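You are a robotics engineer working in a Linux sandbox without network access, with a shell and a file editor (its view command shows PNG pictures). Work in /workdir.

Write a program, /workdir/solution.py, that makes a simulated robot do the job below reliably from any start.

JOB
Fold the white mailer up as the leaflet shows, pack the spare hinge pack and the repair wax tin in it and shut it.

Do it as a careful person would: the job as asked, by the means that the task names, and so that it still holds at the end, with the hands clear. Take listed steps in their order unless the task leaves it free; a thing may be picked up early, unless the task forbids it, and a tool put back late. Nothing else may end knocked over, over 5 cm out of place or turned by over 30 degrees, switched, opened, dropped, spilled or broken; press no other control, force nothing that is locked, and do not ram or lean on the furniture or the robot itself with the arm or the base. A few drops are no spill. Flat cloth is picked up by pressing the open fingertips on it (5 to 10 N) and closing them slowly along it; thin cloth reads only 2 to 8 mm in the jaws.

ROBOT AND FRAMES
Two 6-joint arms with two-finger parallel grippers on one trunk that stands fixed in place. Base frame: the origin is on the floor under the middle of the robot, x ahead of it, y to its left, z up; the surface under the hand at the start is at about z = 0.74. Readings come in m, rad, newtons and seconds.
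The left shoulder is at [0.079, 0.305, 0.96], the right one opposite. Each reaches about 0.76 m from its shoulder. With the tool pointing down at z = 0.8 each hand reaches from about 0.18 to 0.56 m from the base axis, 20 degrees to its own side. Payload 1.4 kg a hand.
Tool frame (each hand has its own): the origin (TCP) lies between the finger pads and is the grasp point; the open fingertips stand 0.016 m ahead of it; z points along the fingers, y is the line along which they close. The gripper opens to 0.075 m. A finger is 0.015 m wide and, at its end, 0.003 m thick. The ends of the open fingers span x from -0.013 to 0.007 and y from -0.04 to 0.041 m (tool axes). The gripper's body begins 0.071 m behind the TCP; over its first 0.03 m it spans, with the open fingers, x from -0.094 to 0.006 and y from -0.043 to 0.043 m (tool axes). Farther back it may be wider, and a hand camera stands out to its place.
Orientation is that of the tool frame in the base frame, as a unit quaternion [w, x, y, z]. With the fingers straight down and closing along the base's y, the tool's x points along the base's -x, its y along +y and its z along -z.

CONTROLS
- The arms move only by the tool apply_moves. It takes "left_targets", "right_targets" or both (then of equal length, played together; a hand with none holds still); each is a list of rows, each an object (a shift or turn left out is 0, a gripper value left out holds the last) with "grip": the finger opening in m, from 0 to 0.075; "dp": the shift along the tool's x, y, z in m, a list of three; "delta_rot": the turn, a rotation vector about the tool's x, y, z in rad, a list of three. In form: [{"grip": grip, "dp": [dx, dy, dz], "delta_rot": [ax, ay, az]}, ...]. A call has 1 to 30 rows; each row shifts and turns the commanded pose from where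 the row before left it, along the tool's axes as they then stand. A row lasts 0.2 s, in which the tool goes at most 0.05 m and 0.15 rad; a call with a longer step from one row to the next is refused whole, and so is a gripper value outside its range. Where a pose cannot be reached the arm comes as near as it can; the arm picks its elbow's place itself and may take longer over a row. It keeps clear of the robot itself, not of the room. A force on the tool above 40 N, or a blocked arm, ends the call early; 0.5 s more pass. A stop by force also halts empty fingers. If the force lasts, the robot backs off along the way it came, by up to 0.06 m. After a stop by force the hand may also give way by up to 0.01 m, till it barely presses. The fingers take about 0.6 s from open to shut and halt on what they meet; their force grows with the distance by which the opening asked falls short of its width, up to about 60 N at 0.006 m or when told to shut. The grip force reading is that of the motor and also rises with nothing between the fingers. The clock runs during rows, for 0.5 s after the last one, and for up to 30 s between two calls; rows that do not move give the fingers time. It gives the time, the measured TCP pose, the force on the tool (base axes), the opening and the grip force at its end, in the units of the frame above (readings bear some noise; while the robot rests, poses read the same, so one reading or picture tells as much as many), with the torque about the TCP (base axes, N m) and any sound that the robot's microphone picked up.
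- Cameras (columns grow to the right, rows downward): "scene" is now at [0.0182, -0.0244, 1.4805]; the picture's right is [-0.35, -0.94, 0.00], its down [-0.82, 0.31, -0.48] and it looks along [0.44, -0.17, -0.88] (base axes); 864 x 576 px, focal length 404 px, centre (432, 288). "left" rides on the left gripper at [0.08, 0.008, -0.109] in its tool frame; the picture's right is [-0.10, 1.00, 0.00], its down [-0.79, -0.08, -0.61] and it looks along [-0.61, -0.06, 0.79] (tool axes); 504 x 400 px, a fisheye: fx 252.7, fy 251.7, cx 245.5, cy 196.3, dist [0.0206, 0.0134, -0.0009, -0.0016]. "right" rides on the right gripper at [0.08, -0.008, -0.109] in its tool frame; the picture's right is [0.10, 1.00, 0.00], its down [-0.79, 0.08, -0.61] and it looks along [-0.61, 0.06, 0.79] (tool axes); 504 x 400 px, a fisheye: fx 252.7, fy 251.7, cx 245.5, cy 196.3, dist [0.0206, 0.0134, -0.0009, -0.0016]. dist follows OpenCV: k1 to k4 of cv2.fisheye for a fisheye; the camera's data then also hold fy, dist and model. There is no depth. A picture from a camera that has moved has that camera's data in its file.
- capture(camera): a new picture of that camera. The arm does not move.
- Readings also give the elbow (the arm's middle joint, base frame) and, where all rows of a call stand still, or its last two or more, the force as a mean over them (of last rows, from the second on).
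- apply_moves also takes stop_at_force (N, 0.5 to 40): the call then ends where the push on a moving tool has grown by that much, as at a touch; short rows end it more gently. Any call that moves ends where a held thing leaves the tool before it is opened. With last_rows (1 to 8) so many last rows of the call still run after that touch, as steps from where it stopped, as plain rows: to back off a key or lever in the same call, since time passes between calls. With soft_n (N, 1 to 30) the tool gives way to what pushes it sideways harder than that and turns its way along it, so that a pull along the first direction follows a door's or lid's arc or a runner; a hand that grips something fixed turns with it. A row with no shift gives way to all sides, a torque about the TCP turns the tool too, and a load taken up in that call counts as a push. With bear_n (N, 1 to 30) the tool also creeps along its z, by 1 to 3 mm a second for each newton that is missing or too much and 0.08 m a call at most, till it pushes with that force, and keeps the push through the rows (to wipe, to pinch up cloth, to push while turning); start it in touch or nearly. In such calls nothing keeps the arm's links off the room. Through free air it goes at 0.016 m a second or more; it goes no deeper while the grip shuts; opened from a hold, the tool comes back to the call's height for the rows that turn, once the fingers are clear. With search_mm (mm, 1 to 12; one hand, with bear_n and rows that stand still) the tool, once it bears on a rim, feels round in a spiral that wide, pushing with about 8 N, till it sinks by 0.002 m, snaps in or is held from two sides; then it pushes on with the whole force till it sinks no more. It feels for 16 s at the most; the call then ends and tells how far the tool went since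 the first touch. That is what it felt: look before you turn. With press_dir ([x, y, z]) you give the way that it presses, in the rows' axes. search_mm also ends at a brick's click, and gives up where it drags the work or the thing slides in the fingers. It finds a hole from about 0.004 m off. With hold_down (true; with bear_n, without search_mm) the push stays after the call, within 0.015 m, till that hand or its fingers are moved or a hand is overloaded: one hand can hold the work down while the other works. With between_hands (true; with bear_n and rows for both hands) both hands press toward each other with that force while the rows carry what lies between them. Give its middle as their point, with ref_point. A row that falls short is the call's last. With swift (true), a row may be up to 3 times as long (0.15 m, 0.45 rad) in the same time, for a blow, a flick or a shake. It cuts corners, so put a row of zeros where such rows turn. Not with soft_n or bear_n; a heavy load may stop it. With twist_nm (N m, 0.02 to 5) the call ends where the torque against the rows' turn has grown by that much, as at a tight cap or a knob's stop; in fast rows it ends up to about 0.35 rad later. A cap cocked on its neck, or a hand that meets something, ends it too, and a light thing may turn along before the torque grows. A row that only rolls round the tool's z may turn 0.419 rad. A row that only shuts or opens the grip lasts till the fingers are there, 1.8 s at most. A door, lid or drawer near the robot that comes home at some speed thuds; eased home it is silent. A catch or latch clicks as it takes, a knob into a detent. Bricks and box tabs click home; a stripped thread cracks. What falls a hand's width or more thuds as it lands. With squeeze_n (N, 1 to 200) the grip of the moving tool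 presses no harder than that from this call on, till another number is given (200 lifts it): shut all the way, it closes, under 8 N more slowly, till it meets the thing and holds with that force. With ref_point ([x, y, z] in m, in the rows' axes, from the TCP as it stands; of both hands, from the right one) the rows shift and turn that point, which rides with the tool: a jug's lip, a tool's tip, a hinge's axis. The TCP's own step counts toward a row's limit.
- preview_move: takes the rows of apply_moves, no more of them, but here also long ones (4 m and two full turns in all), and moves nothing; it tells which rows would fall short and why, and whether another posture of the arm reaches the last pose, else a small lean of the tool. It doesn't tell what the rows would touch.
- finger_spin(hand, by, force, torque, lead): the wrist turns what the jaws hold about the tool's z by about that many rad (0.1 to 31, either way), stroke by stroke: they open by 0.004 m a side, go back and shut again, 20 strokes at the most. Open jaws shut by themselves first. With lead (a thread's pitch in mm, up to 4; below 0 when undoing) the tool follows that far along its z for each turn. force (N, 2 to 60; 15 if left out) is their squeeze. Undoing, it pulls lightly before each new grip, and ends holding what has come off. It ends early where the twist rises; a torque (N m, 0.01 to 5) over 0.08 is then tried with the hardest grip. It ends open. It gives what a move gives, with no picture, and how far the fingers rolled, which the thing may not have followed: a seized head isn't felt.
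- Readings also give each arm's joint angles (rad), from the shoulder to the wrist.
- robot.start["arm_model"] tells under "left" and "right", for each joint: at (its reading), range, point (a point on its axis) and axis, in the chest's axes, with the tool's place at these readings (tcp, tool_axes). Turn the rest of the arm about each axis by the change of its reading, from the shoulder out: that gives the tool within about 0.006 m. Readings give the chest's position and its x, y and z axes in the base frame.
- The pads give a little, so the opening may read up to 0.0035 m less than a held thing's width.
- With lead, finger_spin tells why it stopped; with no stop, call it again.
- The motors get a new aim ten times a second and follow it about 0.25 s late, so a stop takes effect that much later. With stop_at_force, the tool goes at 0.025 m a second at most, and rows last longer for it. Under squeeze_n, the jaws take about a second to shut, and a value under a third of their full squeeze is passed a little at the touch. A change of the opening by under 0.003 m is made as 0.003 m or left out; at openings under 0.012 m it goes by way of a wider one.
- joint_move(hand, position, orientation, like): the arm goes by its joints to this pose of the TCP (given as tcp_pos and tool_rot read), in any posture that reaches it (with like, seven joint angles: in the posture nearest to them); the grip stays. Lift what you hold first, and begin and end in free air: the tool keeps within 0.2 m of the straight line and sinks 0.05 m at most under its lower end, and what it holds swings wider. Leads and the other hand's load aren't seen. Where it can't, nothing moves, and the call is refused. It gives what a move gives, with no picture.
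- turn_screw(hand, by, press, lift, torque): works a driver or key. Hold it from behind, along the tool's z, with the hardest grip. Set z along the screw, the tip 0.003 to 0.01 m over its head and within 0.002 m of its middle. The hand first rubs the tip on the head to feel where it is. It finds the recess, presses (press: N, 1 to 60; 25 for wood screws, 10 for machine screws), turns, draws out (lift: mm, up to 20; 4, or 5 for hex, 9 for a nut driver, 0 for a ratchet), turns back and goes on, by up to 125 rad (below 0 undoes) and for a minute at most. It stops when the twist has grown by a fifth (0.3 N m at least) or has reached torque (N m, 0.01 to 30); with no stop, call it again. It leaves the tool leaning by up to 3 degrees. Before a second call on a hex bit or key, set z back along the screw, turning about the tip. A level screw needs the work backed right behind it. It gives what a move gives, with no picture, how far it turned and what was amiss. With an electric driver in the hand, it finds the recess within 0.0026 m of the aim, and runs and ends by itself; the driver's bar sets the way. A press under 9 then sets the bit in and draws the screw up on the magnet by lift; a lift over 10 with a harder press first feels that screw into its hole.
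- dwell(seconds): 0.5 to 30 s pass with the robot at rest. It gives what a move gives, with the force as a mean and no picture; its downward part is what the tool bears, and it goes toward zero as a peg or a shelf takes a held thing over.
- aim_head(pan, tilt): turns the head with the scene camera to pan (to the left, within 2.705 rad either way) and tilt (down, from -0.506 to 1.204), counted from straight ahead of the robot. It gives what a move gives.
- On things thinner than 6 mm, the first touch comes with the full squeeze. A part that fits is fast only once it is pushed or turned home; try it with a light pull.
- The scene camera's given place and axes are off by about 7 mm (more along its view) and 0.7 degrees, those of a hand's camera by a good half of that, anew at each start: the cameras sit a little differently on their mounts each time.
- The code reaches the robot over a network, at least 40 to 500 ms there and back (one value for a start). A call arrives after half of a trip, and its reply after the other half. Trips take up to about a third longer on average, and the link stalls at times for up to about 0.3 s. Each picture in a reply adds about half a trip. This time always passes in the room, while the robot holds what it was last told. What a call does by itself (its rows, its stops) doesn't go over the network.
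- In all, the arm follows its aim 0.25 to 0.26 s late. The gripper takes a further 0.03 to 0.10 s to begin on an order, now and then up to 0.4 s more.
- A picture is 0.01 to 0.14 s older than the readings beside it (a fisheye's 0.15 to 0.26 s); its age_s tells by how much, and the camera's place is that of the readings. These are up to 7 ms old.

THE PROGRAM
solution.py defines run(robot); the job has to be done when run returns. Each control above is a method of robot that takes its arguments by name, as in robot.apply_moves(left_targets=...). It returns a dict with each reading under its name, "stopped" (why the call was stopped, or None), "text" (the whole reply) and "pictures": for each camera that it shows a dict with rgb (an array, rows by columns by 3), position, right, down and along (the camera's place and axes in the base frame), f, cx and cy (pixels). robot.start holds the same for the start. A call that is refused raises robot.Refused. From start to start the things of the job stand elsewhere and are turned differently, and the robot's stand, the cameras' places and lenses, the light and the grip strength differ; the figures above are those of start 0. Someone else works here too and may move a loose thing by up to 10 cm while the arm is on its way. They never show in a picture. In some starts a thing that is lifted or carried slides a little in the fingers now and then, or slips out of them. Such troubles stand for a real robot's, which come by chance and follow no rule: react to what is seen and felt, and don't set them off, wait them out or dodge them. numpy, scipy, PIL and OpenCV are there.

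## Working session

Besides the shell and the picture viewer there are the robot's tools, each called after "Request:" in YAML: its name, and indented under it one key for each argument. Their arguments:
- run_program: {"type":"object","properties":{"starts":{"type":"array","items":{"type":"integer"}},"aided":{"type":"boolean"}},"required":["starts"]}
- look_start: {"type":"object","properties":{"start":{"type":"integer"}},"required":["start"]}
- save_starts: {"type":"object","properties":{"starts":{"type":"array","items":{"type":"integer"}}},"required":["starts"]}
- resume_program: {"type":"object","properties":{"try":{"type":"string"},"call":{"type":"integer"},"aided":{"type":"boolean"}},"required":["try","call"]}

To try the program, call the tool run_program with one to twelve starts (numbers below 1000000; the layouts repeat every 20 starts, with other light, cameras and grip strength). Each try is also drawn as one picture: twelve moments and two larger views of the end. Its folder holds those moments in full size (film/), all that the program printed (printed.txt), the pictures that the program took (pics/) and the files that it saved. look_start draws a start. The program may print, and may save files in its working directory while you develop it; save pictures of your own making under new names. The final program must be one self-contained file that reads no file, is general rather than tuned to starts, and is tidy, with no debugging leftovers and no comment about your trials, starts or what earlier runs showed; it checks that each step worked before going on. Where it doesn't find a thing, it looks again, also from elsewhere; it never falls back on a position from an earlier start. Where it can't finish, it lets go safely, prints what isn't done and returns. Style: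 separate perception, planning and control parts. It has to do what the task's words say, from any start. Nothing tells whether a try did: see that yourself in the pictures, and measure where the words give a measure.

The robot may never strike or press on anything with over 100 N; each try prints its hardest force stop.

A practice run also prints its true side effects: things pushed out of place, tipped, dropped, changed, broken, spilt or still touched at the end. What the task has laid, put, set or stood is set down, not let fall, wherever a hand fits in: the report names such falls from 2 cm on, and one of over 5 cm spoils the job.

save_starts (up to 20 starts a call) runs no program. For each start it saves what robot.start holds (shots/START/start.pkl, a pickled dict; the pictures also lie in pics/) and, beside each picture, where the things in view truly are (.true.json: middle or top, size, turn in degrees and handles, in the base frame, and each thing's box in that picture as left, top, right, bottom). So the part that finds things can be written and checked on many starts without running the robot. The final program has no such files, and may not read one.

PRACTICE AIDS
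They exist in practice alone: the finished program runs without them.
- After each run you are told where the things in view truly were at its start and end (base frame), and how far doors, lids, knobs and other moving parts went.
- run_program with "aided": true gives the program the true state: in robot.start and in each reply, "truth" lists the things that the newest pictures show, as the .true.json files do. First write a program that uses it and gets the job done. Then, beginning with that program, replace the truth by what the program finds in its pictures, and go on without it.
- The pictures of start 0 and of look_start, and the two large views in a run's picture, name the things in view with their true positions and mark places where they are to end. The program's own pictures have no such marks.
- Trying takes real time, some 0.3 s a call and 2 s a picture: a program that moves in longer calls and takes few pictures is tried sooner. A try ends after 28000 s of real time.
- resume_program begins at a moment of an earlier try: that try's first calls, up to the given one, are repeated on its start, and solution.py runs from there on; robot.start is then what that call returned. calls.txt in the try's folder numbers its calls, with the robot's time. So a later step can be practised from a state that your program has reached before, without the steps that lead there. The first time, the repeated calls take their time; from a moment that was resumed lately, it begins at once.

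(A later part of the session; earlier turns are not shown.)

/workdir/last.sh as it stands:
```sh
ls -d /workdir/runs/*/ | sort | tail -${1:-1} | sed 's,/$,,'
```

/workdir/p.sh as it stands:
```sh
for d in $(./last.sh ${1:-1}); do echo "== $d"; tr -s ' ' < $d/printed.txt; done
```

```bash
cd /workdir && sh p.sh
```

```text
== /workdir/runs/019_start10
49 mv15 R[-7,51,42]m[-7,-4,-1] | 
 F r[ 2 -6 0] [ 0 30 -34 -9 15 3]
50 mv4 R[-8,52,10]m[-8,-3,-1] | 
 F r[0 0 2] [ -2 27 6 -11 13 3]
51 mv2 R[-1,55,10]m[-1,0,-1] | 
 F r[ 2 -7 1] [-11 26 -25 24 11 12]
52 mv19 R[-125,31,1]m[-16,-4,-2] | 
 F r[10 -4 15] [ 38 93 -3 -101 -102 13]
53 mv10 R[-129,32,40]m[-3,1,-1] | 
 F r[ 1 0 -3] [ 4 -43 -13 22 -10 15]
54 mv14 | 
 F r[2 2 1] [-13 -22 22 18 -4 -22]
56 | @345,-22,742,-81
[('left', array([-179., 196., 0.]), 9), ('right', array([213., 84., 0.]), 9)]
66 [ 0.355 -0.007 0.74 ] | @305,3,742,-100
[('left', array([-180., 196., 0.]), 6), ('right', array([213., 87., 0.]), 6)]
75 [0.324 0.003 0.74 ] | @276,20,742,-107
[('left', array([-180., 196., 0.]), 5), ('right', array([144., 156., 0.]), 5)]
83 [0.311 0.008 0.74 ] | @265,29,742,-111
[('left', array([-180., 196., 0.]), 4), ('right', array([144., 156., 0.]), 4)]
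92 [0.305 0.012 0.74 ] | @260,35,742,-114
[('left', array([-143., 152., 0.]), 13), ('right', array([179., 196., 0.]), 13)]
 ! 96 stops so far: 1
 ! 96 stopped in row 25 (right hand): the arm was blocked; the commanded pose is now the measured one
TROUBLE 96 a move was cut short: stopped in row 25 (right hand): the arm was blocked; the commanded pose is now the measured one ['run:10', 'swing_blank:814', 'move:606']
 
```

```bash
cd /workdir && wc -l src/*.py hx.py body.py && cat src/a_geometry.py src/b_arm.py src/c_mailer.py
```

```text
  102 src/a_geometry.py
   83 src/b_arm.py
   90 src/c_mailer.py
  195 src/d_perception.py
  166 src/e_control.py
   87 src/f_planning.py
  132 src/g_job.py
   53 hx.py
   23 body.py
  931 total
"""Fold a roll-end mailer from its flat blank, pack two things in it and shut it.

Parts: geometry, arm model, mailer model, perception, control, planning, job.
Lengths are in metres, except on the mailer itself, where they are in millimetres.
"""
from dataclasses import dataclass, field, replace

import cv2
import numpy as np
from scipy.ndimage import gaussian_filter, map_coordinates

BENCH = 0.74
SIDES = {"right": 1, "left": -1}
OTHER = {"right": "left", "left": "right"}


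class Trouble(Exception):
    """A step could not be done."""


# ------------------------------------------------------------------ geometry

def unit(v):
    v = np.asarray(v, float)
    return v / np.linalg.norm(v, axis=-1, keepdims=True)


def turn(vector):
    """Rotation matrix of a rotation vector."""
    return cv2.Rodrigues(np.asarray(vector, float))[0]


def turn_vector(rotation):
    skew = (rotation - rotation.T)[[2, 0, 1], [1, 2, 0]] / 2
    if np.trace(rotation) > 2.99:
        return skew
    return cv2.Rodrigues(np.ascontiguousarray(rotation))[0].ravel()


def pose(rotation=np.eye(3), place=(0, 0, 0)):
    m = np.eye(4)
    m[:3, :3], m[:3, 3] = rotation, place
    return m


def inverse(m):
    return pose(m[:3, :3].T, -m[:3, :3].T @ m[:3, 3])


def carry(m, points):
    return np.asarray(points) @ m[:3, :3].T + m[:3, 3]


def nudge(six):
    """Pose from a shift and a rotation vector."""
    return pose(turn(six[3:6]), six[:3])


def difference(a, b):
    """The shift and rotation vector, in a's axes, that lead from a to b."""
    step = inverse(a) @ b
    return np.r_[step[:3, 3], turn_vector(step[:3, :3])]


def on_bench(x, y, yaw):
    return pose(turn([0, 0, yaw]), [x, y, BENCH])


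def yaw_of(m):
    return np.arctan2(m[1, 0], m[0, 0])


def wrap(angle, period=2 * np.pi):
    return (angle + period / 2) % period - period / 2


def axes(z, x):
    """Rotation whose z axis is z and whose x axis is as near to x as it can be."""
    z = unit(z)
    y = unit(np.cross(z, x))
    return np.column_stack([np.cross(y, z), y, z])


def from_quaternion(q):
    q = unit(q) * (1 if q[0] >= 0 else -1)
    return turn(q[1:] * 2 / np.sinc(np.arccos(min(q[0], 1)) / np.pi))


def cos(degrees):
    return np.cos(np.radians(degrees))


def sin(degrees):
    return np.sin(np.radians(degrees))


def slopes(function, x, step=1e-5):
    """Value of a function and its derivatives, one per last index."""
    value = function(x)
    return value, np.stack([(function(x + step * e) - value) / step for e in np.eye(len(x))], -1)


# ----------------------------------------------------------------- arm model

TIP = np.array([-0.003, 0, 0.016])
JOINT_LOW = np.array([-2.58, -1.536, 0.035, -1.536, 0.035, -2.059])
JOINT_HIGH = np.array([3.0, 2.059, 3.054, 1.536, 3.107, 2.059])
BACKLASH = np.array([2.9, 1.5, 0, 1.6, 2.3, 2.6]) * 1e-3
SAG = np.array([0, 3.1, -2.0, 12.8, 21, -5]) * 1e-3
FLIP = np.diag([-1.0, 1.0, -1.0])


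class Arm:
    """Kinematics of one arm, with the errors between its readings and its true pose.

    errors holds six joint offsets, the shoulder's displacement and the hand camera's.
    """
    USUAL = np.r_[np.zeros(10), -0.012, np.zeros(7)]
    SPREAD = np.r_[0.008, 0.005, 0.008, 0.055, 0.03, 0.04,
                   0.018, 0.012, 0.005, 0.003, 0.005, 0.012,
                   0.003, 0.003, 0.007, 0.005, 0.005, 0.005]

    def __init__(self, name):
        self.sign = SIDES[name]
        self.shoulder = np.array([0.06, -0.3 * self.sign, 0.96])
        self.errors = self.USUAL.copy()

    def links(self, q):
        """Tool pose, and a point on each joint's axis with that axis."""
        s, quarter = self.sign, np.pi / 2
        upper = pose(turn([0, 0, s * q[0]]), self.shoulder) @ pose(turn([0, q[1], 0]), [0.02, 0, 0])
        fore = upper @ pose(turn([0, q[2] - quarter, 0]), [0, 0, 0.264])
        wrist = fore @ pose(turn([0, q[3] - quarter, 0]), [0.245, 0, 0.06])
        hand = wrist @ pose(turn([-s * (q[4] - quarter), 0, 0]), [0, 0, -0.074])
        tool = hand @ pose(turn([0, 0, -s * q[5]])) @ pose(FLIP, [-0.044, 0, -0.166])
        points = np.array([self.shoulder] + [m[:3, 3] for m in (upper, fore, wrist, hand, hand)])
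        pitch = upper[:3, 1]
        return tool, points, np.array([[0, 0, s], pitch, pitch, pitch, -s * wrist[:3, 0], -s * hand[:3, 2]])

    def tool(self, q):
        return self.links(q)[0]

    def joints(self, tool):
        """Joint angles for a tool pose, or None beyond the arm's length."""
        s, rotation = self.sign, tool[:3, :3] @ FLIP
        hand = tool[:3, 3] + rotation @ [0.044, 0, 0.166] - self.shoulder
        heading = np.arctan2(hand[1], hand[0])
        m = turn([0, 0, -heading]) @ rotation
        pitch = np.arctan2(m[0, 2], m[2, 2])
        out, up = np.hypot(*hand[:2]) - 0.02 + 0.074 * np.sin(pitch), hand[2] + 0.074 * np.cos(pitch)
        upper, fore = 0.264, np.hypot(0.245, 0.06)
        cosine = (out ** 2 + up ** 2 - upper ** 2 - fore ** 2) / (2 * upper * fore)
        if abs(cosine) > 0.985:
            return None
        bend = np.arccos(cosine)
        lift = np.arctan2(out, up) - np.arctan2(fore * np.sin(bend), upper + fore * np.cos(bend))
        elbow = bend + np.arctan2(0.06, 0.245)
        return np.array([s * heading, lift, elbow, pitch - lift - elbow + np.pi,
                         np.pi / 2 + s * np.arcsin(np.clip(m[1, 2], -1, 1)), -s * np.arctan2(m[1, 0], m[1, 1])])

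    def levers(self, q, at):
        """How the tool's point 'at' moves with each joint (6 x 3)."""
        tool, points, directions = self.links(q)
        return np.cross(directions, carry(tool, at) - points)

    def weight_torques(self, q):
        return -10 * self.levers(q, [-0.03, 0, -0.13])[:, 2]

    def shoulder_error(self, errors):
        return pose(place=self.shoulder) @ nudge(errors[6:12]) @ pose(place=-self.shoulder)

    def true_tool(self, q, ways=0, errors=None):
        """Where the tool truly is at readings q, which the joints came to in the given ways."""
        errors = self.errors if errors is None else errors
        return self.shoulder_error(errors) @ self.tool(q + errors[:6] - BACKLASH * ways + SAG * self.weight_torques(q))

    def readings_for(self, tool, margin=0.02):
        """The joint readings at which the tool is truly at this pose, or None if there are none."""
        q = self.joints(inverse(self.shoulder_error(self.errors)) @ tool)
        if q is None:
            return None
        q = q - self.errors[:6] - SAG * self.weight_torques(q)
        return q if np.all((q > JOINT_LOW + margin) & (q < JOINT_HIGH - margin)) else None


# -------------------------------------------------------------- mailer model

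CARD = 3.0
BLANK_MIDDLE = np.array([0, 0.055, 0])


@dataclass
class Panel:
    """A panel of the flat blank: its crease lies 'crease' along the way 'out' from the base's middle.

    corners runs anticlockwise; cuts lists the free edges, with the card on their left.
    """
    parent: str
    out: tuple
    crease: float
    corners: list
    cuts: list

    def flipped(self, x, y, parent):
        def flip(points):
            return [(x * a, y * b) for a, b in points][::x * y]
        return Panel(parent, (x * self.out[0], y * self.out[1]), self.crease,
                     flip(self.corners), [flip(cut) for cut in self.cuts])


def blank_panels():
    def box(x0, y0, x1, y1):
        return [(x0, y0), (x1, y0), (x1, y1), (x0, y1)]

    slots = [cut for x in (-102.3, 102.3) for y in (-35, 35)
             for cut in ([(x - 2.2, y - 13), (x - 2.2, y + 13)], [(x + 2.2, y + 13), (x + 2.2, y - 13)])]
    tuck = [(92.6, 262), (92.6, 297), (87.7, 312.6), (73, 319.7), (-73, 319.7), (-87.7, 312.6), (-92.6, 297), (-92.6, 262)]
    wing = [(99, 134), (116, 140.6), (128, 150.7), (141, 167.3), (153.5, 189.3), (153.5, 235), (99, 254.4)]
    ear = [(107, 70.3), (165, 70.3), (168.1, 74), (168.1, 114), (143.5, 127.6), (107, 130.4)]
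    inner = [(180, -64.1), (244.3, -61.4), (244.3, 61.4), (180, 64.1)]
    panels = {
        "base": Panel("", (0, 0), 0, box(-108.3, -66.4, 108.3, 66.4), slots),
        "front": Panel("base", (0, -1), 66.4, box(-106, -132.4, 106, -66.4),
                       [[(-105, -132.4), (-12, -132.4)], [(12, -132.4), (105, -132.4)]]),
        "back": Panel("base", (0, 1), 66.4, box(-106, 66.4, 106, 131.4), []),
        "lid": Panel("back", (0, 1), 131.4, box(-98, 131.4, 98, 260.8), []),
        "tuck": Panel("lid", (0, 1), 260.8, tuck, [tuck]),
    }
    for side, s in SIDES.items():
        panels[side + " wing"] = Panel("", (1, 0), 97, wing, [wing[1:]]).flipped(s, 1, "lid")
        for wall, w in (("front", -1), ("back", 1)):
            panels[f"{side} {wall} ear"] = Panel("", (1, 0), 104.8, ear, [ear[2:]]).flipped(s, w, wall)
        panels[side + " outer"] = Panel("", (1, 0), 108.3, box(108.3, -68.4, 173.3, 68.4), []).flipped(s, 1, "base")
        panels[side + " top"] = Panel("", (1, 0), 173.3, box(173.3, -64, 180, 64), []).flipped(s, 1, side + " outer")
        cuts = [inner[:2] + [(244.3, -51)], [(244.3, -20), (244.3, 20)], [(244.3, 51)] + inner[2:]]
        panels[side + " inner"] = Panel("", (1, 0), 180, inner, cuts).flipped(s, 1, side + " top")
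    return panels


PANELS = blank_panels()


def panel_poses(angles):
    """What each panel's fold (degrees, by name) does to its flat coordinates (mm)."""
    poses = {"base": np.eye(4)}
    for name, panel in PANELS.items():
        if panel.parent:
            x, y = panel.out
            rotation = turn(np.radians(angles.get(name, 0)) * np.array([y, -x, 0]))
            pivot = np.array([x * panel.crease, y * panel.crease, CARD / 2])
            poses[name] = poses[panel.parent] @ pose(rotation, pivot - rotation @ pivot)
    return poses


def cut_samples(panel, step=5):
    """Points along a panel's free edges, each with the way out of the card."""
    points, outward = [], []
    for cut in panel.cuts:
        for a, b in zip(np.array(cut[:-1], float), np.array(cut[1:], float)):
            count = max(1, int(np.linalg.norm(b - a) / step))
            along = unit(b - a)
            points += [[*(a + (b - a) * (i + 0.5) / count), CARD] for i in range(count)]
            outward += [[along[1], -along[0], 0]] * count
    return np.reshape(points, (-1, 3)), np.reshape(outward, (-1, 3))


def flat_edges():
    """Points of the flat blank's outline (m), each with its two neighbours: along the edge and outside."""
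    points, outward = (np.vstack(part) for part in zip(*map(cut_samples, PANELS.values())))
    return np.stack([points, points + np.cross([0, 0, 1], outward), points + outward]) / 1000


OUTLINE = flat_edges()
```

```bash
cd /workdir && cat src/e_control.py src/f_planning.py
```

```text
# ------------------------------------------------------------------- control

STIFFNESS = np.array([80, 80, 80, 10, 10, 10.0])
DROOP = np.array([0, -5, -3, -1, 0, 0]) * 1e-3
FRICTION = np.array([5.3, 4.5, 11, 17.5, 19, 15]) * 1e-3
FRICTION_PER_LOAD = np.array([0, 6.0, 3.0, 5.0, 0, 0]) * 1e-3


@dataclass
class Aim:
    """Where the tool's point 'at' truly is to be, and with what force it is to push there.

    A free aim is reached by turning the joints evenly, any other one along a straight line.
    """
    point: np.ndarray
    rotation: np.ndarray
    at: np.ndarray = field(default_factory=TIP.copy)
    push: np.ndarray = field(default_factory=lambda: np.zeros(3))
    grip: float = None
    free: bool = False

    @property
    def tool(self):
        return pose(self.rotation, self.point - self.rotation @ self.at)

    def moved(self, shift, **changes):
        return replace(self, point=self.point + shift, **changes)


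class Hand:
    """Turns aims into commands for one soft arm, leading each joint by its friction and its load."""

    def __init__(self, name, reading):
        self.name, self.arm = name, Arm(name)
        self.read(reading)
        self.command = self.arm.tool(self.q)
        self.goal, self.turning_point = self.q.copy(), self.q.copy()
        self.ways, self.trim, self.push = np.zeros(6), np.zeros(6), np.zeros(3)
        self.at, self.grip = TIP, self.width

    def read(self, reading):
        self.q = self.arm.joints(pose(from_quaternion(reading[self.name + "_tool_rot"]), reading[self.name + "_tcp_pos"]))
        self.width = reading[self.name + "_width"]

    def tool(self):
        return self.arm.true_tool(self.q, self.ways)

    def tip(self):
        return carry(self.tool(), self.at)

    def miss(self):
        """How far the working point is from where it was sent."""
        return self.tip() - carry(self.arm.true_tool(self.goal), self.at)

    def readings_for(self, tool):
        q = self.arm.readings_for(tool)
        if q is None:
            raise Trouble(f"the {self.name} hand can't reach {np.round(tool[:3, 3], 3)}")
        return q

    def rows_needed(self, aim, pace):
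        way = np.linalg.norm(aim.point - carry(self.arm.true_tool(self.goal), aim.at))
        swing = np.abs(self.readings_for(aim.tool) - self.goal).max()
        squeeze = 0 if aim.grip is None else abs(aim.grip - self.grip)
        press = np.linalg.norm(aim.push - self.push)
        return int(np.ceil(max(way / pace, swing / min(0.12, 6 * pace), squeeze / (2 * pace), press / 4, 0.5)))

    def lead(self, q):
        """The command that brings the joints to readings q."""
        moved = np.abs(q - self.turning_point) > 0.0015
        self.ways = np.where(moved, np.sign(q - self.turning_point), self.ways)
        self.turning_point = np.where(moved, q, self.turning_point)
        friction = FRICTION + BACKLASH + FRICTION_PER_LOAD * np.abs(self.arm.weight_torques(q))
        ahead = q + DROOP + self.trim + friction * self.ways + self.arm.levers(q, self.at) @ self.push / STIFFNESS
        return self.arm.tool(np.clip(ahead, JOINT_LOW + 0.005, JOINT_HIGH - 0.005))

    def commands(self, aim, count):
        """(commanded pose, grip) for each of count steps to the aim."""
        first, last = self.goal, self.readings_for(aim.tool)
        start = self.arm.true_tool(first)
        origin, spin = carry(start, aim.at), turn_vector(start[:3, :3].T @ aim.rotation)
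        push, grip, steps = self.push, self.grip, []
        self.at = aim.at
        for u in np.arange(1, count + 1) / count:
            if aim.free:
                q = first + (last - first) * u
                self.trim = self.trim * (1 - u)
            else:
                between = replace(aim, point=origin + (aim.point - origin) * u, rotation=start[:3, :3] @ turn(spin * u))
                q = self.readings_for(between.tool)
            self.push = push + (aim.push - push) * u
            self.grip = grip if aim.grip is None else grip + (aim.grip - grip) * u
            steps.append((self.lead(q), self.grip))
        self.goal = last
        return steps

    def correction(self):
        """A command that takes out what the joints still miss."""
        short = self.goal + BACKLASH * self.ways - self.q
        wrong = np.abs(short) > 0.002
        self.trim = self.trim + np.where(wrong & (np.sign(short) == self.ways), short, 0)
        self.ways = np.where(wrong, np.sign(short), self.ways)
        self.turning_point = self.goal.copy()
        return self.lead(self.goal), self.grip


class Body:
    """Both hands and the head."""

    def __init__(self, robot):
        self.robot = robot
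        self.hands = {name: Hand(name, robot.start) for name in SIDES}

    def call(self, control, **arguments):
        try:
            reply = getattr(self.robot, control)(**arguments)
        except self.robot.Refused as refusal:
            raise Trouble(f"{control} was refused: {refusal}") from refusal
        if "left_tcp_pos" in reply:
            for hand in self.hands.values():
                hand.read(reply)
        return reply

    def picture(self, camera):
        return Picture(self.call("capture", camera=camera)["pictures"][camera])

    def move(self, paths, pace=0.02, wait=0, **options):
        """Take each hand named in paths through its aims; pace is the longest step of one row."""
        paths = {name: path if isinstance(path, list) else [path] for name, path in paths.items()}
        steps = {name: [] for name in paths}
        for i in range(max(map(len, paths.values()))):
            aims = {name: path[min(i, len(path) - 1)] for name, path in paths.items()}
            count = max(self.hands[name].rows_needed(aim, pace) for name, aim in aims.items())
            for name, aim in aims.items():
                steps[name] += self.hands[name].commands(aim, count)
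        self.send({name: s + s[-1:] * wait for name, s in steps.items()}, **options)

    def settle(self, *names, within=0.001):
        """Bring hands that hang in free air exactly to their aims."""
        for _ in range(3):
            off = [name for name in names if np.linalg.norm(self.hands[name].miss()) > within]
            if off:
                self.send({name: [self.hands[name].correction()] * 2 for name in off})

    def send(self, steps, **options):
        """Play the commanded poses, cut into rows and calls that the robot takes."""
        rows, now = [], {name: self.hands[name].command for name in steps}
        for together in zip(*steps.values()):
            ways = {name: difference(now[name], tool) for name, (tool, _) in zip(steps, together)}
            parts = 1 + int(max(max(np.linalg.norm(w[:3]) / 0.048, np.linalg.norm(w[3:]) / 0.145) for w in ways.values()))
            rows += [{name: (now[name] @ nudge(ways[name] * (k + 1) / parts), grip)
                      for name, (_, grip) in zip(steps, together)} for k in range(parts)]
            now = {name: rows[-1][name][0] for name in steps}
        for first in range(0, len(rows), 30):
            targets = {name + "_targets": [] for name in steps}
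            for row in rows[first:first + 30]:
                for name, (tool, grip) in row.items():
                    step = difference(self.hands[name].command, tool)
                    self.hands[name].command = tool
                    targets[name + "_targets"].append({"dp": step[:3].tolist(), "delta_rot": step[3:].tolist(),
                                                       "grip": float(np.clip(grip, 0, 0.075))})
            reply = self.call("apply_moves", **targets, **options)
            if reply["stopped"] or "out of reach" in reply["text"]:
                raise Trouble(f"a move was cut short: {reply['stopped'] or 'out of reach'}")


# ------------------------------------------------------------------ planning

WORK_PLACE = on_bench(0.355, 0, -np.pi / 2)
TURNING_SPOT = np.array([0.39, 0, BENCH])
UP = np.array([0, 0, 1.0])
PARKED = (-0.9, 0, 1.9, 1.2, 1.57, 0)
LOOKOUTS = ((0.0, 0.9, 1.4, 1.3, 1.0, 1.1), (0.0, 0.3, 2.5, 0.1, 0.7, 1.7), (1.0, 0.9, 1.2, 1.3, 1.4, 0.5),
            (0.4, 0.5, 2.1, 1.1, 0.9, -1.7), (0.1, 0.8, 1.2, 1.0, 0.9, -1.3), (0.9, 0.3, 2.4, -0.1, 2.2, -1.0),
            (0.4, 0.1, 2.5, -0.2, 2.1, -0.2), (1.0, 0.7, 1.8, -0.1, 2.3, 1.4))


class Site:
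    """Makes aims from millimetres and directions in the mailer's frame; the left side's are mirrored."""

    def __init__(self, mailer, side="right"):
        self.mailer, self.mirror = mailer, np.array([SIDES[side], 1, 1])

    def way(self, vector):
        return self.mailer[:3, :3] @ (self.mirror * vector)

    def point(self, millimetres):
        return self.mailer[:3, 3] + self.way(millimetres) / 1000

    def local(self, point):
        return carry(inverse(self.mailer), point) * self.mirror * 1000

    def aim(self, point, along, camera, push=(0, 0, 0), grip=None, finger=None, free=False):
        """The fingertips point 'along' with the camera toward 'camera'.

        With 'finger', the point is the inner edge of the open fingertip that lies that way.
        """
        rotation, at = axes(self.way(along), self.way(camera)), TIP.copy()
        if finger is not None:
            at[1] = np.sign(rotation[:, 1] @ self.way(finger)) * grip / 2
        return Aim(self.point(point), rotation, at, self.way(push), grip, free)


def posture(arm, q, grip=0.0):
    tool = arm.true_tool(np.array(q))
    return Aim(carry(tool, TIP), tool[:3, :3], grip=grip, free=True)


def from_above(arm, point, hover=0.045):
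    """An aim for the shut fingers at a point, leaning outward no more than the reach demands."""
    out = unit((point - arm.shoulder) * [1, 1, 0])
    for lean in range(0, 55, 5):
        rotation = axes(out * sin(lean) - UP * cos(lean), -out if lean < 30 else np.cross(out, UP) * arm.sign)
        aim = Aim(point, rotation, grip=0.0)
        if all(arm.readings_for(aim.moved(UP * z).tool, 0.1) is not None for z in (0, hover)):
            return aim
    raise Trouble(f"{np.round(point, 3)} is out of reach")


def edge_strokes(arm, blank, angle):
    """Ways for one fingertip on the bench to push an edge of the flat blank round the blank's middle."""
    edges = [((215, 63), (0, 1)), ((205, -63), (0, -1)), ((93, 288), (1, 0)), ((153.5, 215), (1, 0)),
             ((168, -100), (1, 0)), ((128, -129), (0.08, -1)), ((244, -40), (1, 0)), ((155, 121), (0.49, 0.87))]
    middle, way = carry(blank, BLANK_MIDDLE), np.sign(angle)
    rotation = axes([0.3, 0.1 * arm.sign, -1], [0.33, -arm.sign, 0])
    for (point, outward), side in ((edge, side) for edge in edges for side in SIDES):
        site = Site(blank, side)
        spoke, outward = site.point((*point, 0)) - middle, site.way((*outward, 0))
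        lever, aims = way * np.cross(outward, spoke)[2], []
        for swept in np.r_[-way * 0.018 / max(lever, 0.1), np.linspace(0, angle, 2 + int(abs(angle) / 0.08))]:
            normal = turn(UP * swept) @ outward
            half_finger = 0.009 * abs(normal @ rotation[:, 0]) + 0.003 * abs(normal @ rotation[:, 1])
            aim = Aim(middle + turn(UP * swept) @ spoke + normal * half_finger, rotation, push=-3 * UP - 2 * normal, grip=0.0)
            if (lever < 0.085 or aim.point[0] < 0.27 or aim.point[1] * arm.sign > -0.06
                    or arm.readings_for(aim.moved(UP * 0.04).tool, 0.06) is None):
                break
            aims.append(aim)
        if len(aims) > 2:
            yield lever, aims


def plan_swing(arms, blank, angle):
    """Strokes, by hand, that turn the flat blank by as much of the angle as can be done at once."""
    options = {name: list(edge_strokes(arm, blank, angle)) for name, arm in arms.items()}
    plans = [(min(len(a), len(b)) + 10 * min(p, q), {"left": a[:len(b)], "right": b[:len(a)]})
             for p, a in options["left"] for q, b in options["right"]]
    # One hand alone also shifts the blank, so it is only used for a short way.
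    plans += [(0.4 * len(aims[:9]) + lever, {name: aims[:9]}) for name in arms for lever, aims in options[name]]
    if not plans:
        raise Trouble("no edge of the flat mailer can be pushed round")
    return max(plans, key=lambda plan: plan[0])[1]
```

```bash
cd /workdir && cat src/g_job.py hx.py body.py p.sh solution.py
```

```text
# ----------------------------------------------------------------------- job

class Job:
    def __init__(self, robot):
        self.body = Body(robot)
        self.hands = self.body.hands
        self.head = None
        self.mailer = None

    # Looking

    def park(self, *names):
        self.body.move({name: posture(self.hands[name].arm, PARKED, None) for name in names or SIDES}, pace=0.045)

    def look(self):
        picture = self.body.picture("scene")
        if self.head is not None:
            picture.place = self.head
        return picture

    def find_blank(self):
        for _ in range(2):
            found = locate_blank(self.look())
            if found:
                self.mailer = found[0]
                return found[1]
            self.park()
        raise Trouble("the flat mailer isn't in sight")

    def survey(self):
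        """Use the flat blank as a gauge for the head camera and for both arms."""
        for _ in range(3):
            self.head = self.find_blank()
            blank, good = self.mailer, True
            for name, hand in self.hands.items():
                views = []
                for q in LOOKOUTS:
                    self.body.move({name: posture(hand.arm, q)}, pace=0.045, wait=2)
                    views.append(HandView(self.body.picture(name), hand.q, hand.ways))
                self.park(name)
                good &= calibrate_arm(hand.arm, views, blank) >= 5
            self.find_blank()
            if good and np.abs(difference(blank, self.mailer)).max() < 0.004:
                return
        raise Trouble("the arms could not be gauged against the flat mailer")

    def find(self, thing):
        for _ in range(2):
            found = find_thing(self.look(), thing)
            if found is not None:
                return found
            self.park()
        raise Trouble(f"the {thing.name} isn't in sight")

    # Making room

    def come_down(self, aims, hover=0.04):
        """Bring hands from free air to just above their aims."""
        self.body.move({name: aim.moved(UP * hover, free=True, push=np.zeros(3)) for name, aim in aims.items()}, pace=0.04)
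        self.body.move({name: aim.moved(UP * 0.008, push=np.zeros(3)) for name, aim in aims.items()}, pace=0.012, wait=1)
        self.body.settle(*aims, within=0.002)

    def lift_off(self, *names, height=0.04):
        """Let hands that bear on something relax, first sideways and then upward, and raise them."""
        paths = {}
        for name in names:
            hand = self.hands[name]
            here = Aim(hand.tip(), hand.arm.true_tool(hand.goal)[:3, :3], hand.at, hand.push * UP)
            paths[name] = [here, here.moved(0, push=np.zeros(3)), here.moved(UP * height, push=np.zeros(3))]
        self.body.move(paths, pace=0.015)

    def slide(self, name, start, end, force):
        """Press a fingertip on something and draw it over the bench."""
        hand, way = self.hands[name], unit(end - start)
        first, last = (from_above(hand.arm, point) for point in (start, end))
        self.come_down({name: first})
        pull = force * (0.6 * way - UP)
        self.body.move({name: [first, first.moved(0, push=-UP * force), first.moved(0, push=pull),
                               last.moved(0, push=pull)]}, pace=0.012, wait=1)
        for _ in range(2):
            short = np.clip((end - hand.tip()) @ way, 0, 0.02)
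            if short > 0.003:
                last = last.moved(way * short, push=pull)
                self.body.move({name: last}, pace=0.012, wait=1)
        self.lift_off(name)
        self.park(name)

    def swing_blank(self, angle):
        strokes = plan_swing({name: hand.arm for name, hand in self.hands.items()}, self.mailer, angle)
        self.come_down({name: aims[0] for name, aims in strokes.items()})
        self.body.move({name: [aims[0].moved(0, push=-3 * UP)] + aims[1:] for name, aims in strokes.items()}, pace=0.012, wait=1)
        self.body.move({name: aims[-1].moved(unit(aims[-2].point - aims[-1].point) * 0.01, push=-1 * UP)
                        for name, aims in strokes.items()}, pace=0.01)
        self.lift_off(*strokes)
        self.park()

    def set_aside(self, thing):
        """Slide a thing out of the blank's way, to where its hand can take it later."""
        spot = np.array([0.41, -0.43 * SIDES[thing.hand], BENCH])
        for _ in range(4):
            place = self.find(thing)[:3, 3]
            if np.abs(place - spot).max() < 0.035:
                return
            self.slide(thing.hand, place + UP * thing.size[2], spot + UP * thing.size[2], 5)
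        raise Trouble(f"the {thing.name} could not be moved aside")

    def square_blank(self):
        """Slide and turn the flat blank until it lies before the robot with its lid pointing away."""
        for _ in range(12):
            self.find_blank()
            middle, angle = carry(self.mailer, BLANK_MIDDLE), wrap(yaw_of(WORK_PLACE) - yaw_of(self.mailer))
            straight = abs(angle) < 0.05
            spot = carry(WORK_PLACE, BLANK_MIDDLE) if abs(angle) < 0.3 else TURNING_SPOT
            if np.linalg.norm(middle - spot) > (0.009 if straight else 0.022):
                self.slide("right" if middle[1] < 0 else "left", middle + UP * CARD / 1000, spot + UP * CARD / 1000, 14)
            elif not straight:
                self.swing_blank(angle)
            else:
                return
        raise Trouble("the flat mailer could not be brought into place")

    def prepare(self):
        self.body.call("aim_head", pan=0, tilt=1.1)
        self.park()
        self.survey()
        first = self.mailer
        for thing in (PACK, TIN):
            self.set_aside(thing)
        self.square_blank()
        if np.linalg.norm(carry(first, BLANK_MIDDLE) - carry(self.mailer, BLANK_MIDDLE)) > 0.1:
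            self.survey()

"""dev harness: truth, logs, checkpoints"""
import pickle, sys, traceback, time, os
import lib
from lib import *
np.set_printoptions(precision=3,suppress=True,linewidth=220)
S=dict(n=0,truth={},log=[],shots=0,save=False,job=None)
_call=Body.call
def call(self,control,**kw):
    r=_call(self,control,**kw); S['n']+=1
    if 'truth' in r and control=='capture': S['truth'].update({t['name'].replace('white mailer ',''):dict(t,n=S['n']) for t in r['truth']})
    if control=='capture':
        S['shot']=d=r['pictures'][kw['camera']]
        if S['save']: save(f"{S['n']:03d}{kw['camera'][0]}")
    if 'left_tcp_pos' in r:
        S['last']=r
        for l in r['text'].split('\n'):
            if l.strip() and not l.startswith(('time_s','left_','right_','chest','head pan','left joints allow','right joints allow')): print('  !',S['n'],l[:300])
    return r
Body.call=call
def save(name):
    j=S['job']; d=dict(S['shot'],truth=dict(S['truth']),n=S['n'],head=j.head,mailer=j.mailer,hands=pickle.dumps(j.hands),angles=dict(getattr(j,'angles',{})))
    pickle.dump(d,open(name+'.pkl','wb'))
SHORT={'front wall':'F','back wall':'B','lid':'L','tuck flap':'T'}
for s in ('left','right'):
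    for k,v in (('front ear','fe'),('back ear','be'),('outer wall','o'),('wall top','t'),('inner wall','i'),('lid wing','w')): SHORT[s+' '+k]=s[0]+v
def angles(): return ' '.join(f"{v}={S['truth'][k]['now']:.0f}{'' if S['truth'][k]['n']>=S['n']-2 else '?'}" for k,v in SHORT.items() if k in S['truth'] and abs(S['truth'][k]['now'])>0.5)
def st(job,tag='',cap=True,name=None,cam='scene'):
    if cap: job.body.picture(cam)
    if name: save(name)
    m=S['truth'].get('white mailer'); site=Site(job.mailer); o=''
    for h,hand in job.hands.items():
        if np.abs(hand.goal-PARKED).max()>0.2: o+=f" {h[0].upper()}{np.round(site.local(hand.tip())).astype(int).tolist()}m{np.round(job.mailer[:3,:3].T@hand.miss()*1000).astype(int).tolist()}".replace(', ',',')+(f'w{hand.width*1000:.1f}' if hand.grip>0 or hand.width>.001 else '')
    print(S['n'],tag,o,'|',angles() if cap else '',(f"@{m['centre'][0]*1000:.0f},{m['centre'][1]*1000:.0f},{m['centre'][2]*1000:.0f},{m['yaw']:.0f}"+(f" tilt{m['tilt']}" if m.get('tilt') else '')) if m and cap else '')
def ckpt(job,name):
    r=job.body.robot; job.body.robot=None; pickle.dump((job,S['n'],S['truth']),open(f'ck_{name}.pkl','wb')); job.body.robot=r; print('CKPT',name,S['n'])
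def load(robot,run,name):
    job,S['n'],S['truth']=pickle.load(open(f'/workdir/runs/{run}/ck_{name}.pkl','rb')); job.body.robot=robot; S['job']=job; return job
def new(robot):
    S['job']=Job(robot); return S['job']
def guard(f):
    def run(robot):
        try: f(robot)
        except Trouble as e: print('TROUBLE',S['n'],e,[x.name+':'+str(x.lineno) for x in traceback.extract_tb(e.__traceback__)][1:-1])
        except Exception: traceback.print_exc(file=sys.stdout)
        print(' '*3000)
    return run
def trace(job):
    m=Body.send
    def send(self,steps,**k):
        try: m(self,steps,**k)
        finally:
            st(job,'  mv%d'%len(next(iter(steps.values()))),cap=False); print('        F',*[h[0]+str(np.round(job.mailer[:3,:3].T@S['last'][h+'_wrist_force']).astype(int)) for h in steps],*[np.round((job.hands[h].arm.joints(job.hands[h].command)-job.hands[h].q)*1e3).astype(int) for h in steps])
    Body.send=send
"""sphere model of the arm"""
from dev import *
def grip_spheres(w=0.0):
    S=[]
    for s in (-1,1):
        for z,xs,r,y in ((12,(-3,),4,2),(2,(-3,),5,3),(-10,(-2,-13),6,4),(-22,(-3,-16,-28),8,5),(-36,(-5,-22,-40),10,8),(-52,(-7,-30,-62),12,13)):
            S+=[(x,s*(y+w*500),z,r) for x in xs]
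    S+=[(x,y,-80,18) for x in (-78,-44,-10) for y in (-28,0,28)]
    S+=[(-44,0,z,31) for z in (-105,-130,-160)]
    S+=[(x,0,-127,12) for x in (0,25,50,70)]+[(94,0,-122,21)]
    return np.array(S,float)/1000
def spheres(h,M,w=0.0):
    q,_=aik(h,M); _,P,X=afk(h,q,True); G=grip_spheres(w)
    S=[np.c_[tf(M,G[:,:3]),G[:,3]]]
    for a,b,r,n in ((P[1],P[2],0.04,5),(P[2],P[3],0.04,6),(P[3],P[4],0.04,3)):
        S.append(np.c_[a+(b-a)*np.linspace(0,1,n)[:,None],np.full(n,r)])
    return np.vstack(S)
def gap(A,Bs): return (np.linalg.norm(A[:,None,:3]-Bs[None,:,:3],axis=-1)-A[:,None,3]-Bs[None,:,3]).min()
def plate_gap(S):
    S=S[:-14]; lo=np.array([-0.078,-0.405,0.86]); hi=np.array([0.145,0.405,0.893])
    return (np.linalg.norm(S[:,:3]-np.clip(S[:,:3],lo,hi),axis=1)-S[:,3]).min()
def floor_gap(S,z=0.74): return (S[:,2]-S[:,3]).min()-z
CAM={h:T(np.linalg.svd(A)[0]@np.linalg.svd(A)[2],p) for h,A,p in (('left',np.array([[-0.10,1.00,0.00],[-0.79,-0.08,-0.61],[-0.61,-0.06,0.79]]).T,[0.08,0.008,-0.109]),('right',np.array([[0.10,1.00,0.00],[-0.79,0.08,-0.61],[-0.61,0.06,0.79]]).T,[0.08,-0.008,-0.109]))}
for d in $(./last.sh ${1:-1}); do echo "== $d"; tr -s ' ' < $d/printed.txt; done
import sys; sys.path.insert(0,'/workdir')
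from hx import *
@guard
def run(robot):
    job=load(robot,'016_start10','surveyed'); job.find_blank(); job.set_aside(PACK); job.find_blank(); s=Body.send
    trace(job)
    job.slide('right',carry(job.mailer,BLANK_MIDDLE)+UP*.003,TURNING_SPOT+UP*.003,14); job.find_blank(); st(job); Body.send=s
    for a in (-1,-1,-1,-1,1,1,1,0.06,-0.06):
        P=plan_swing({h:job.hands[h].arm for h in SIDES},job.mailer,a); print([(h,Site(job.mailer).local(A[0].point).round(),len(A)) for h,A in P.items()])
        job.swing_blank(a); job.find_blank(); st(job,carry(job.mailer,BLANK_MIDDLE))
```

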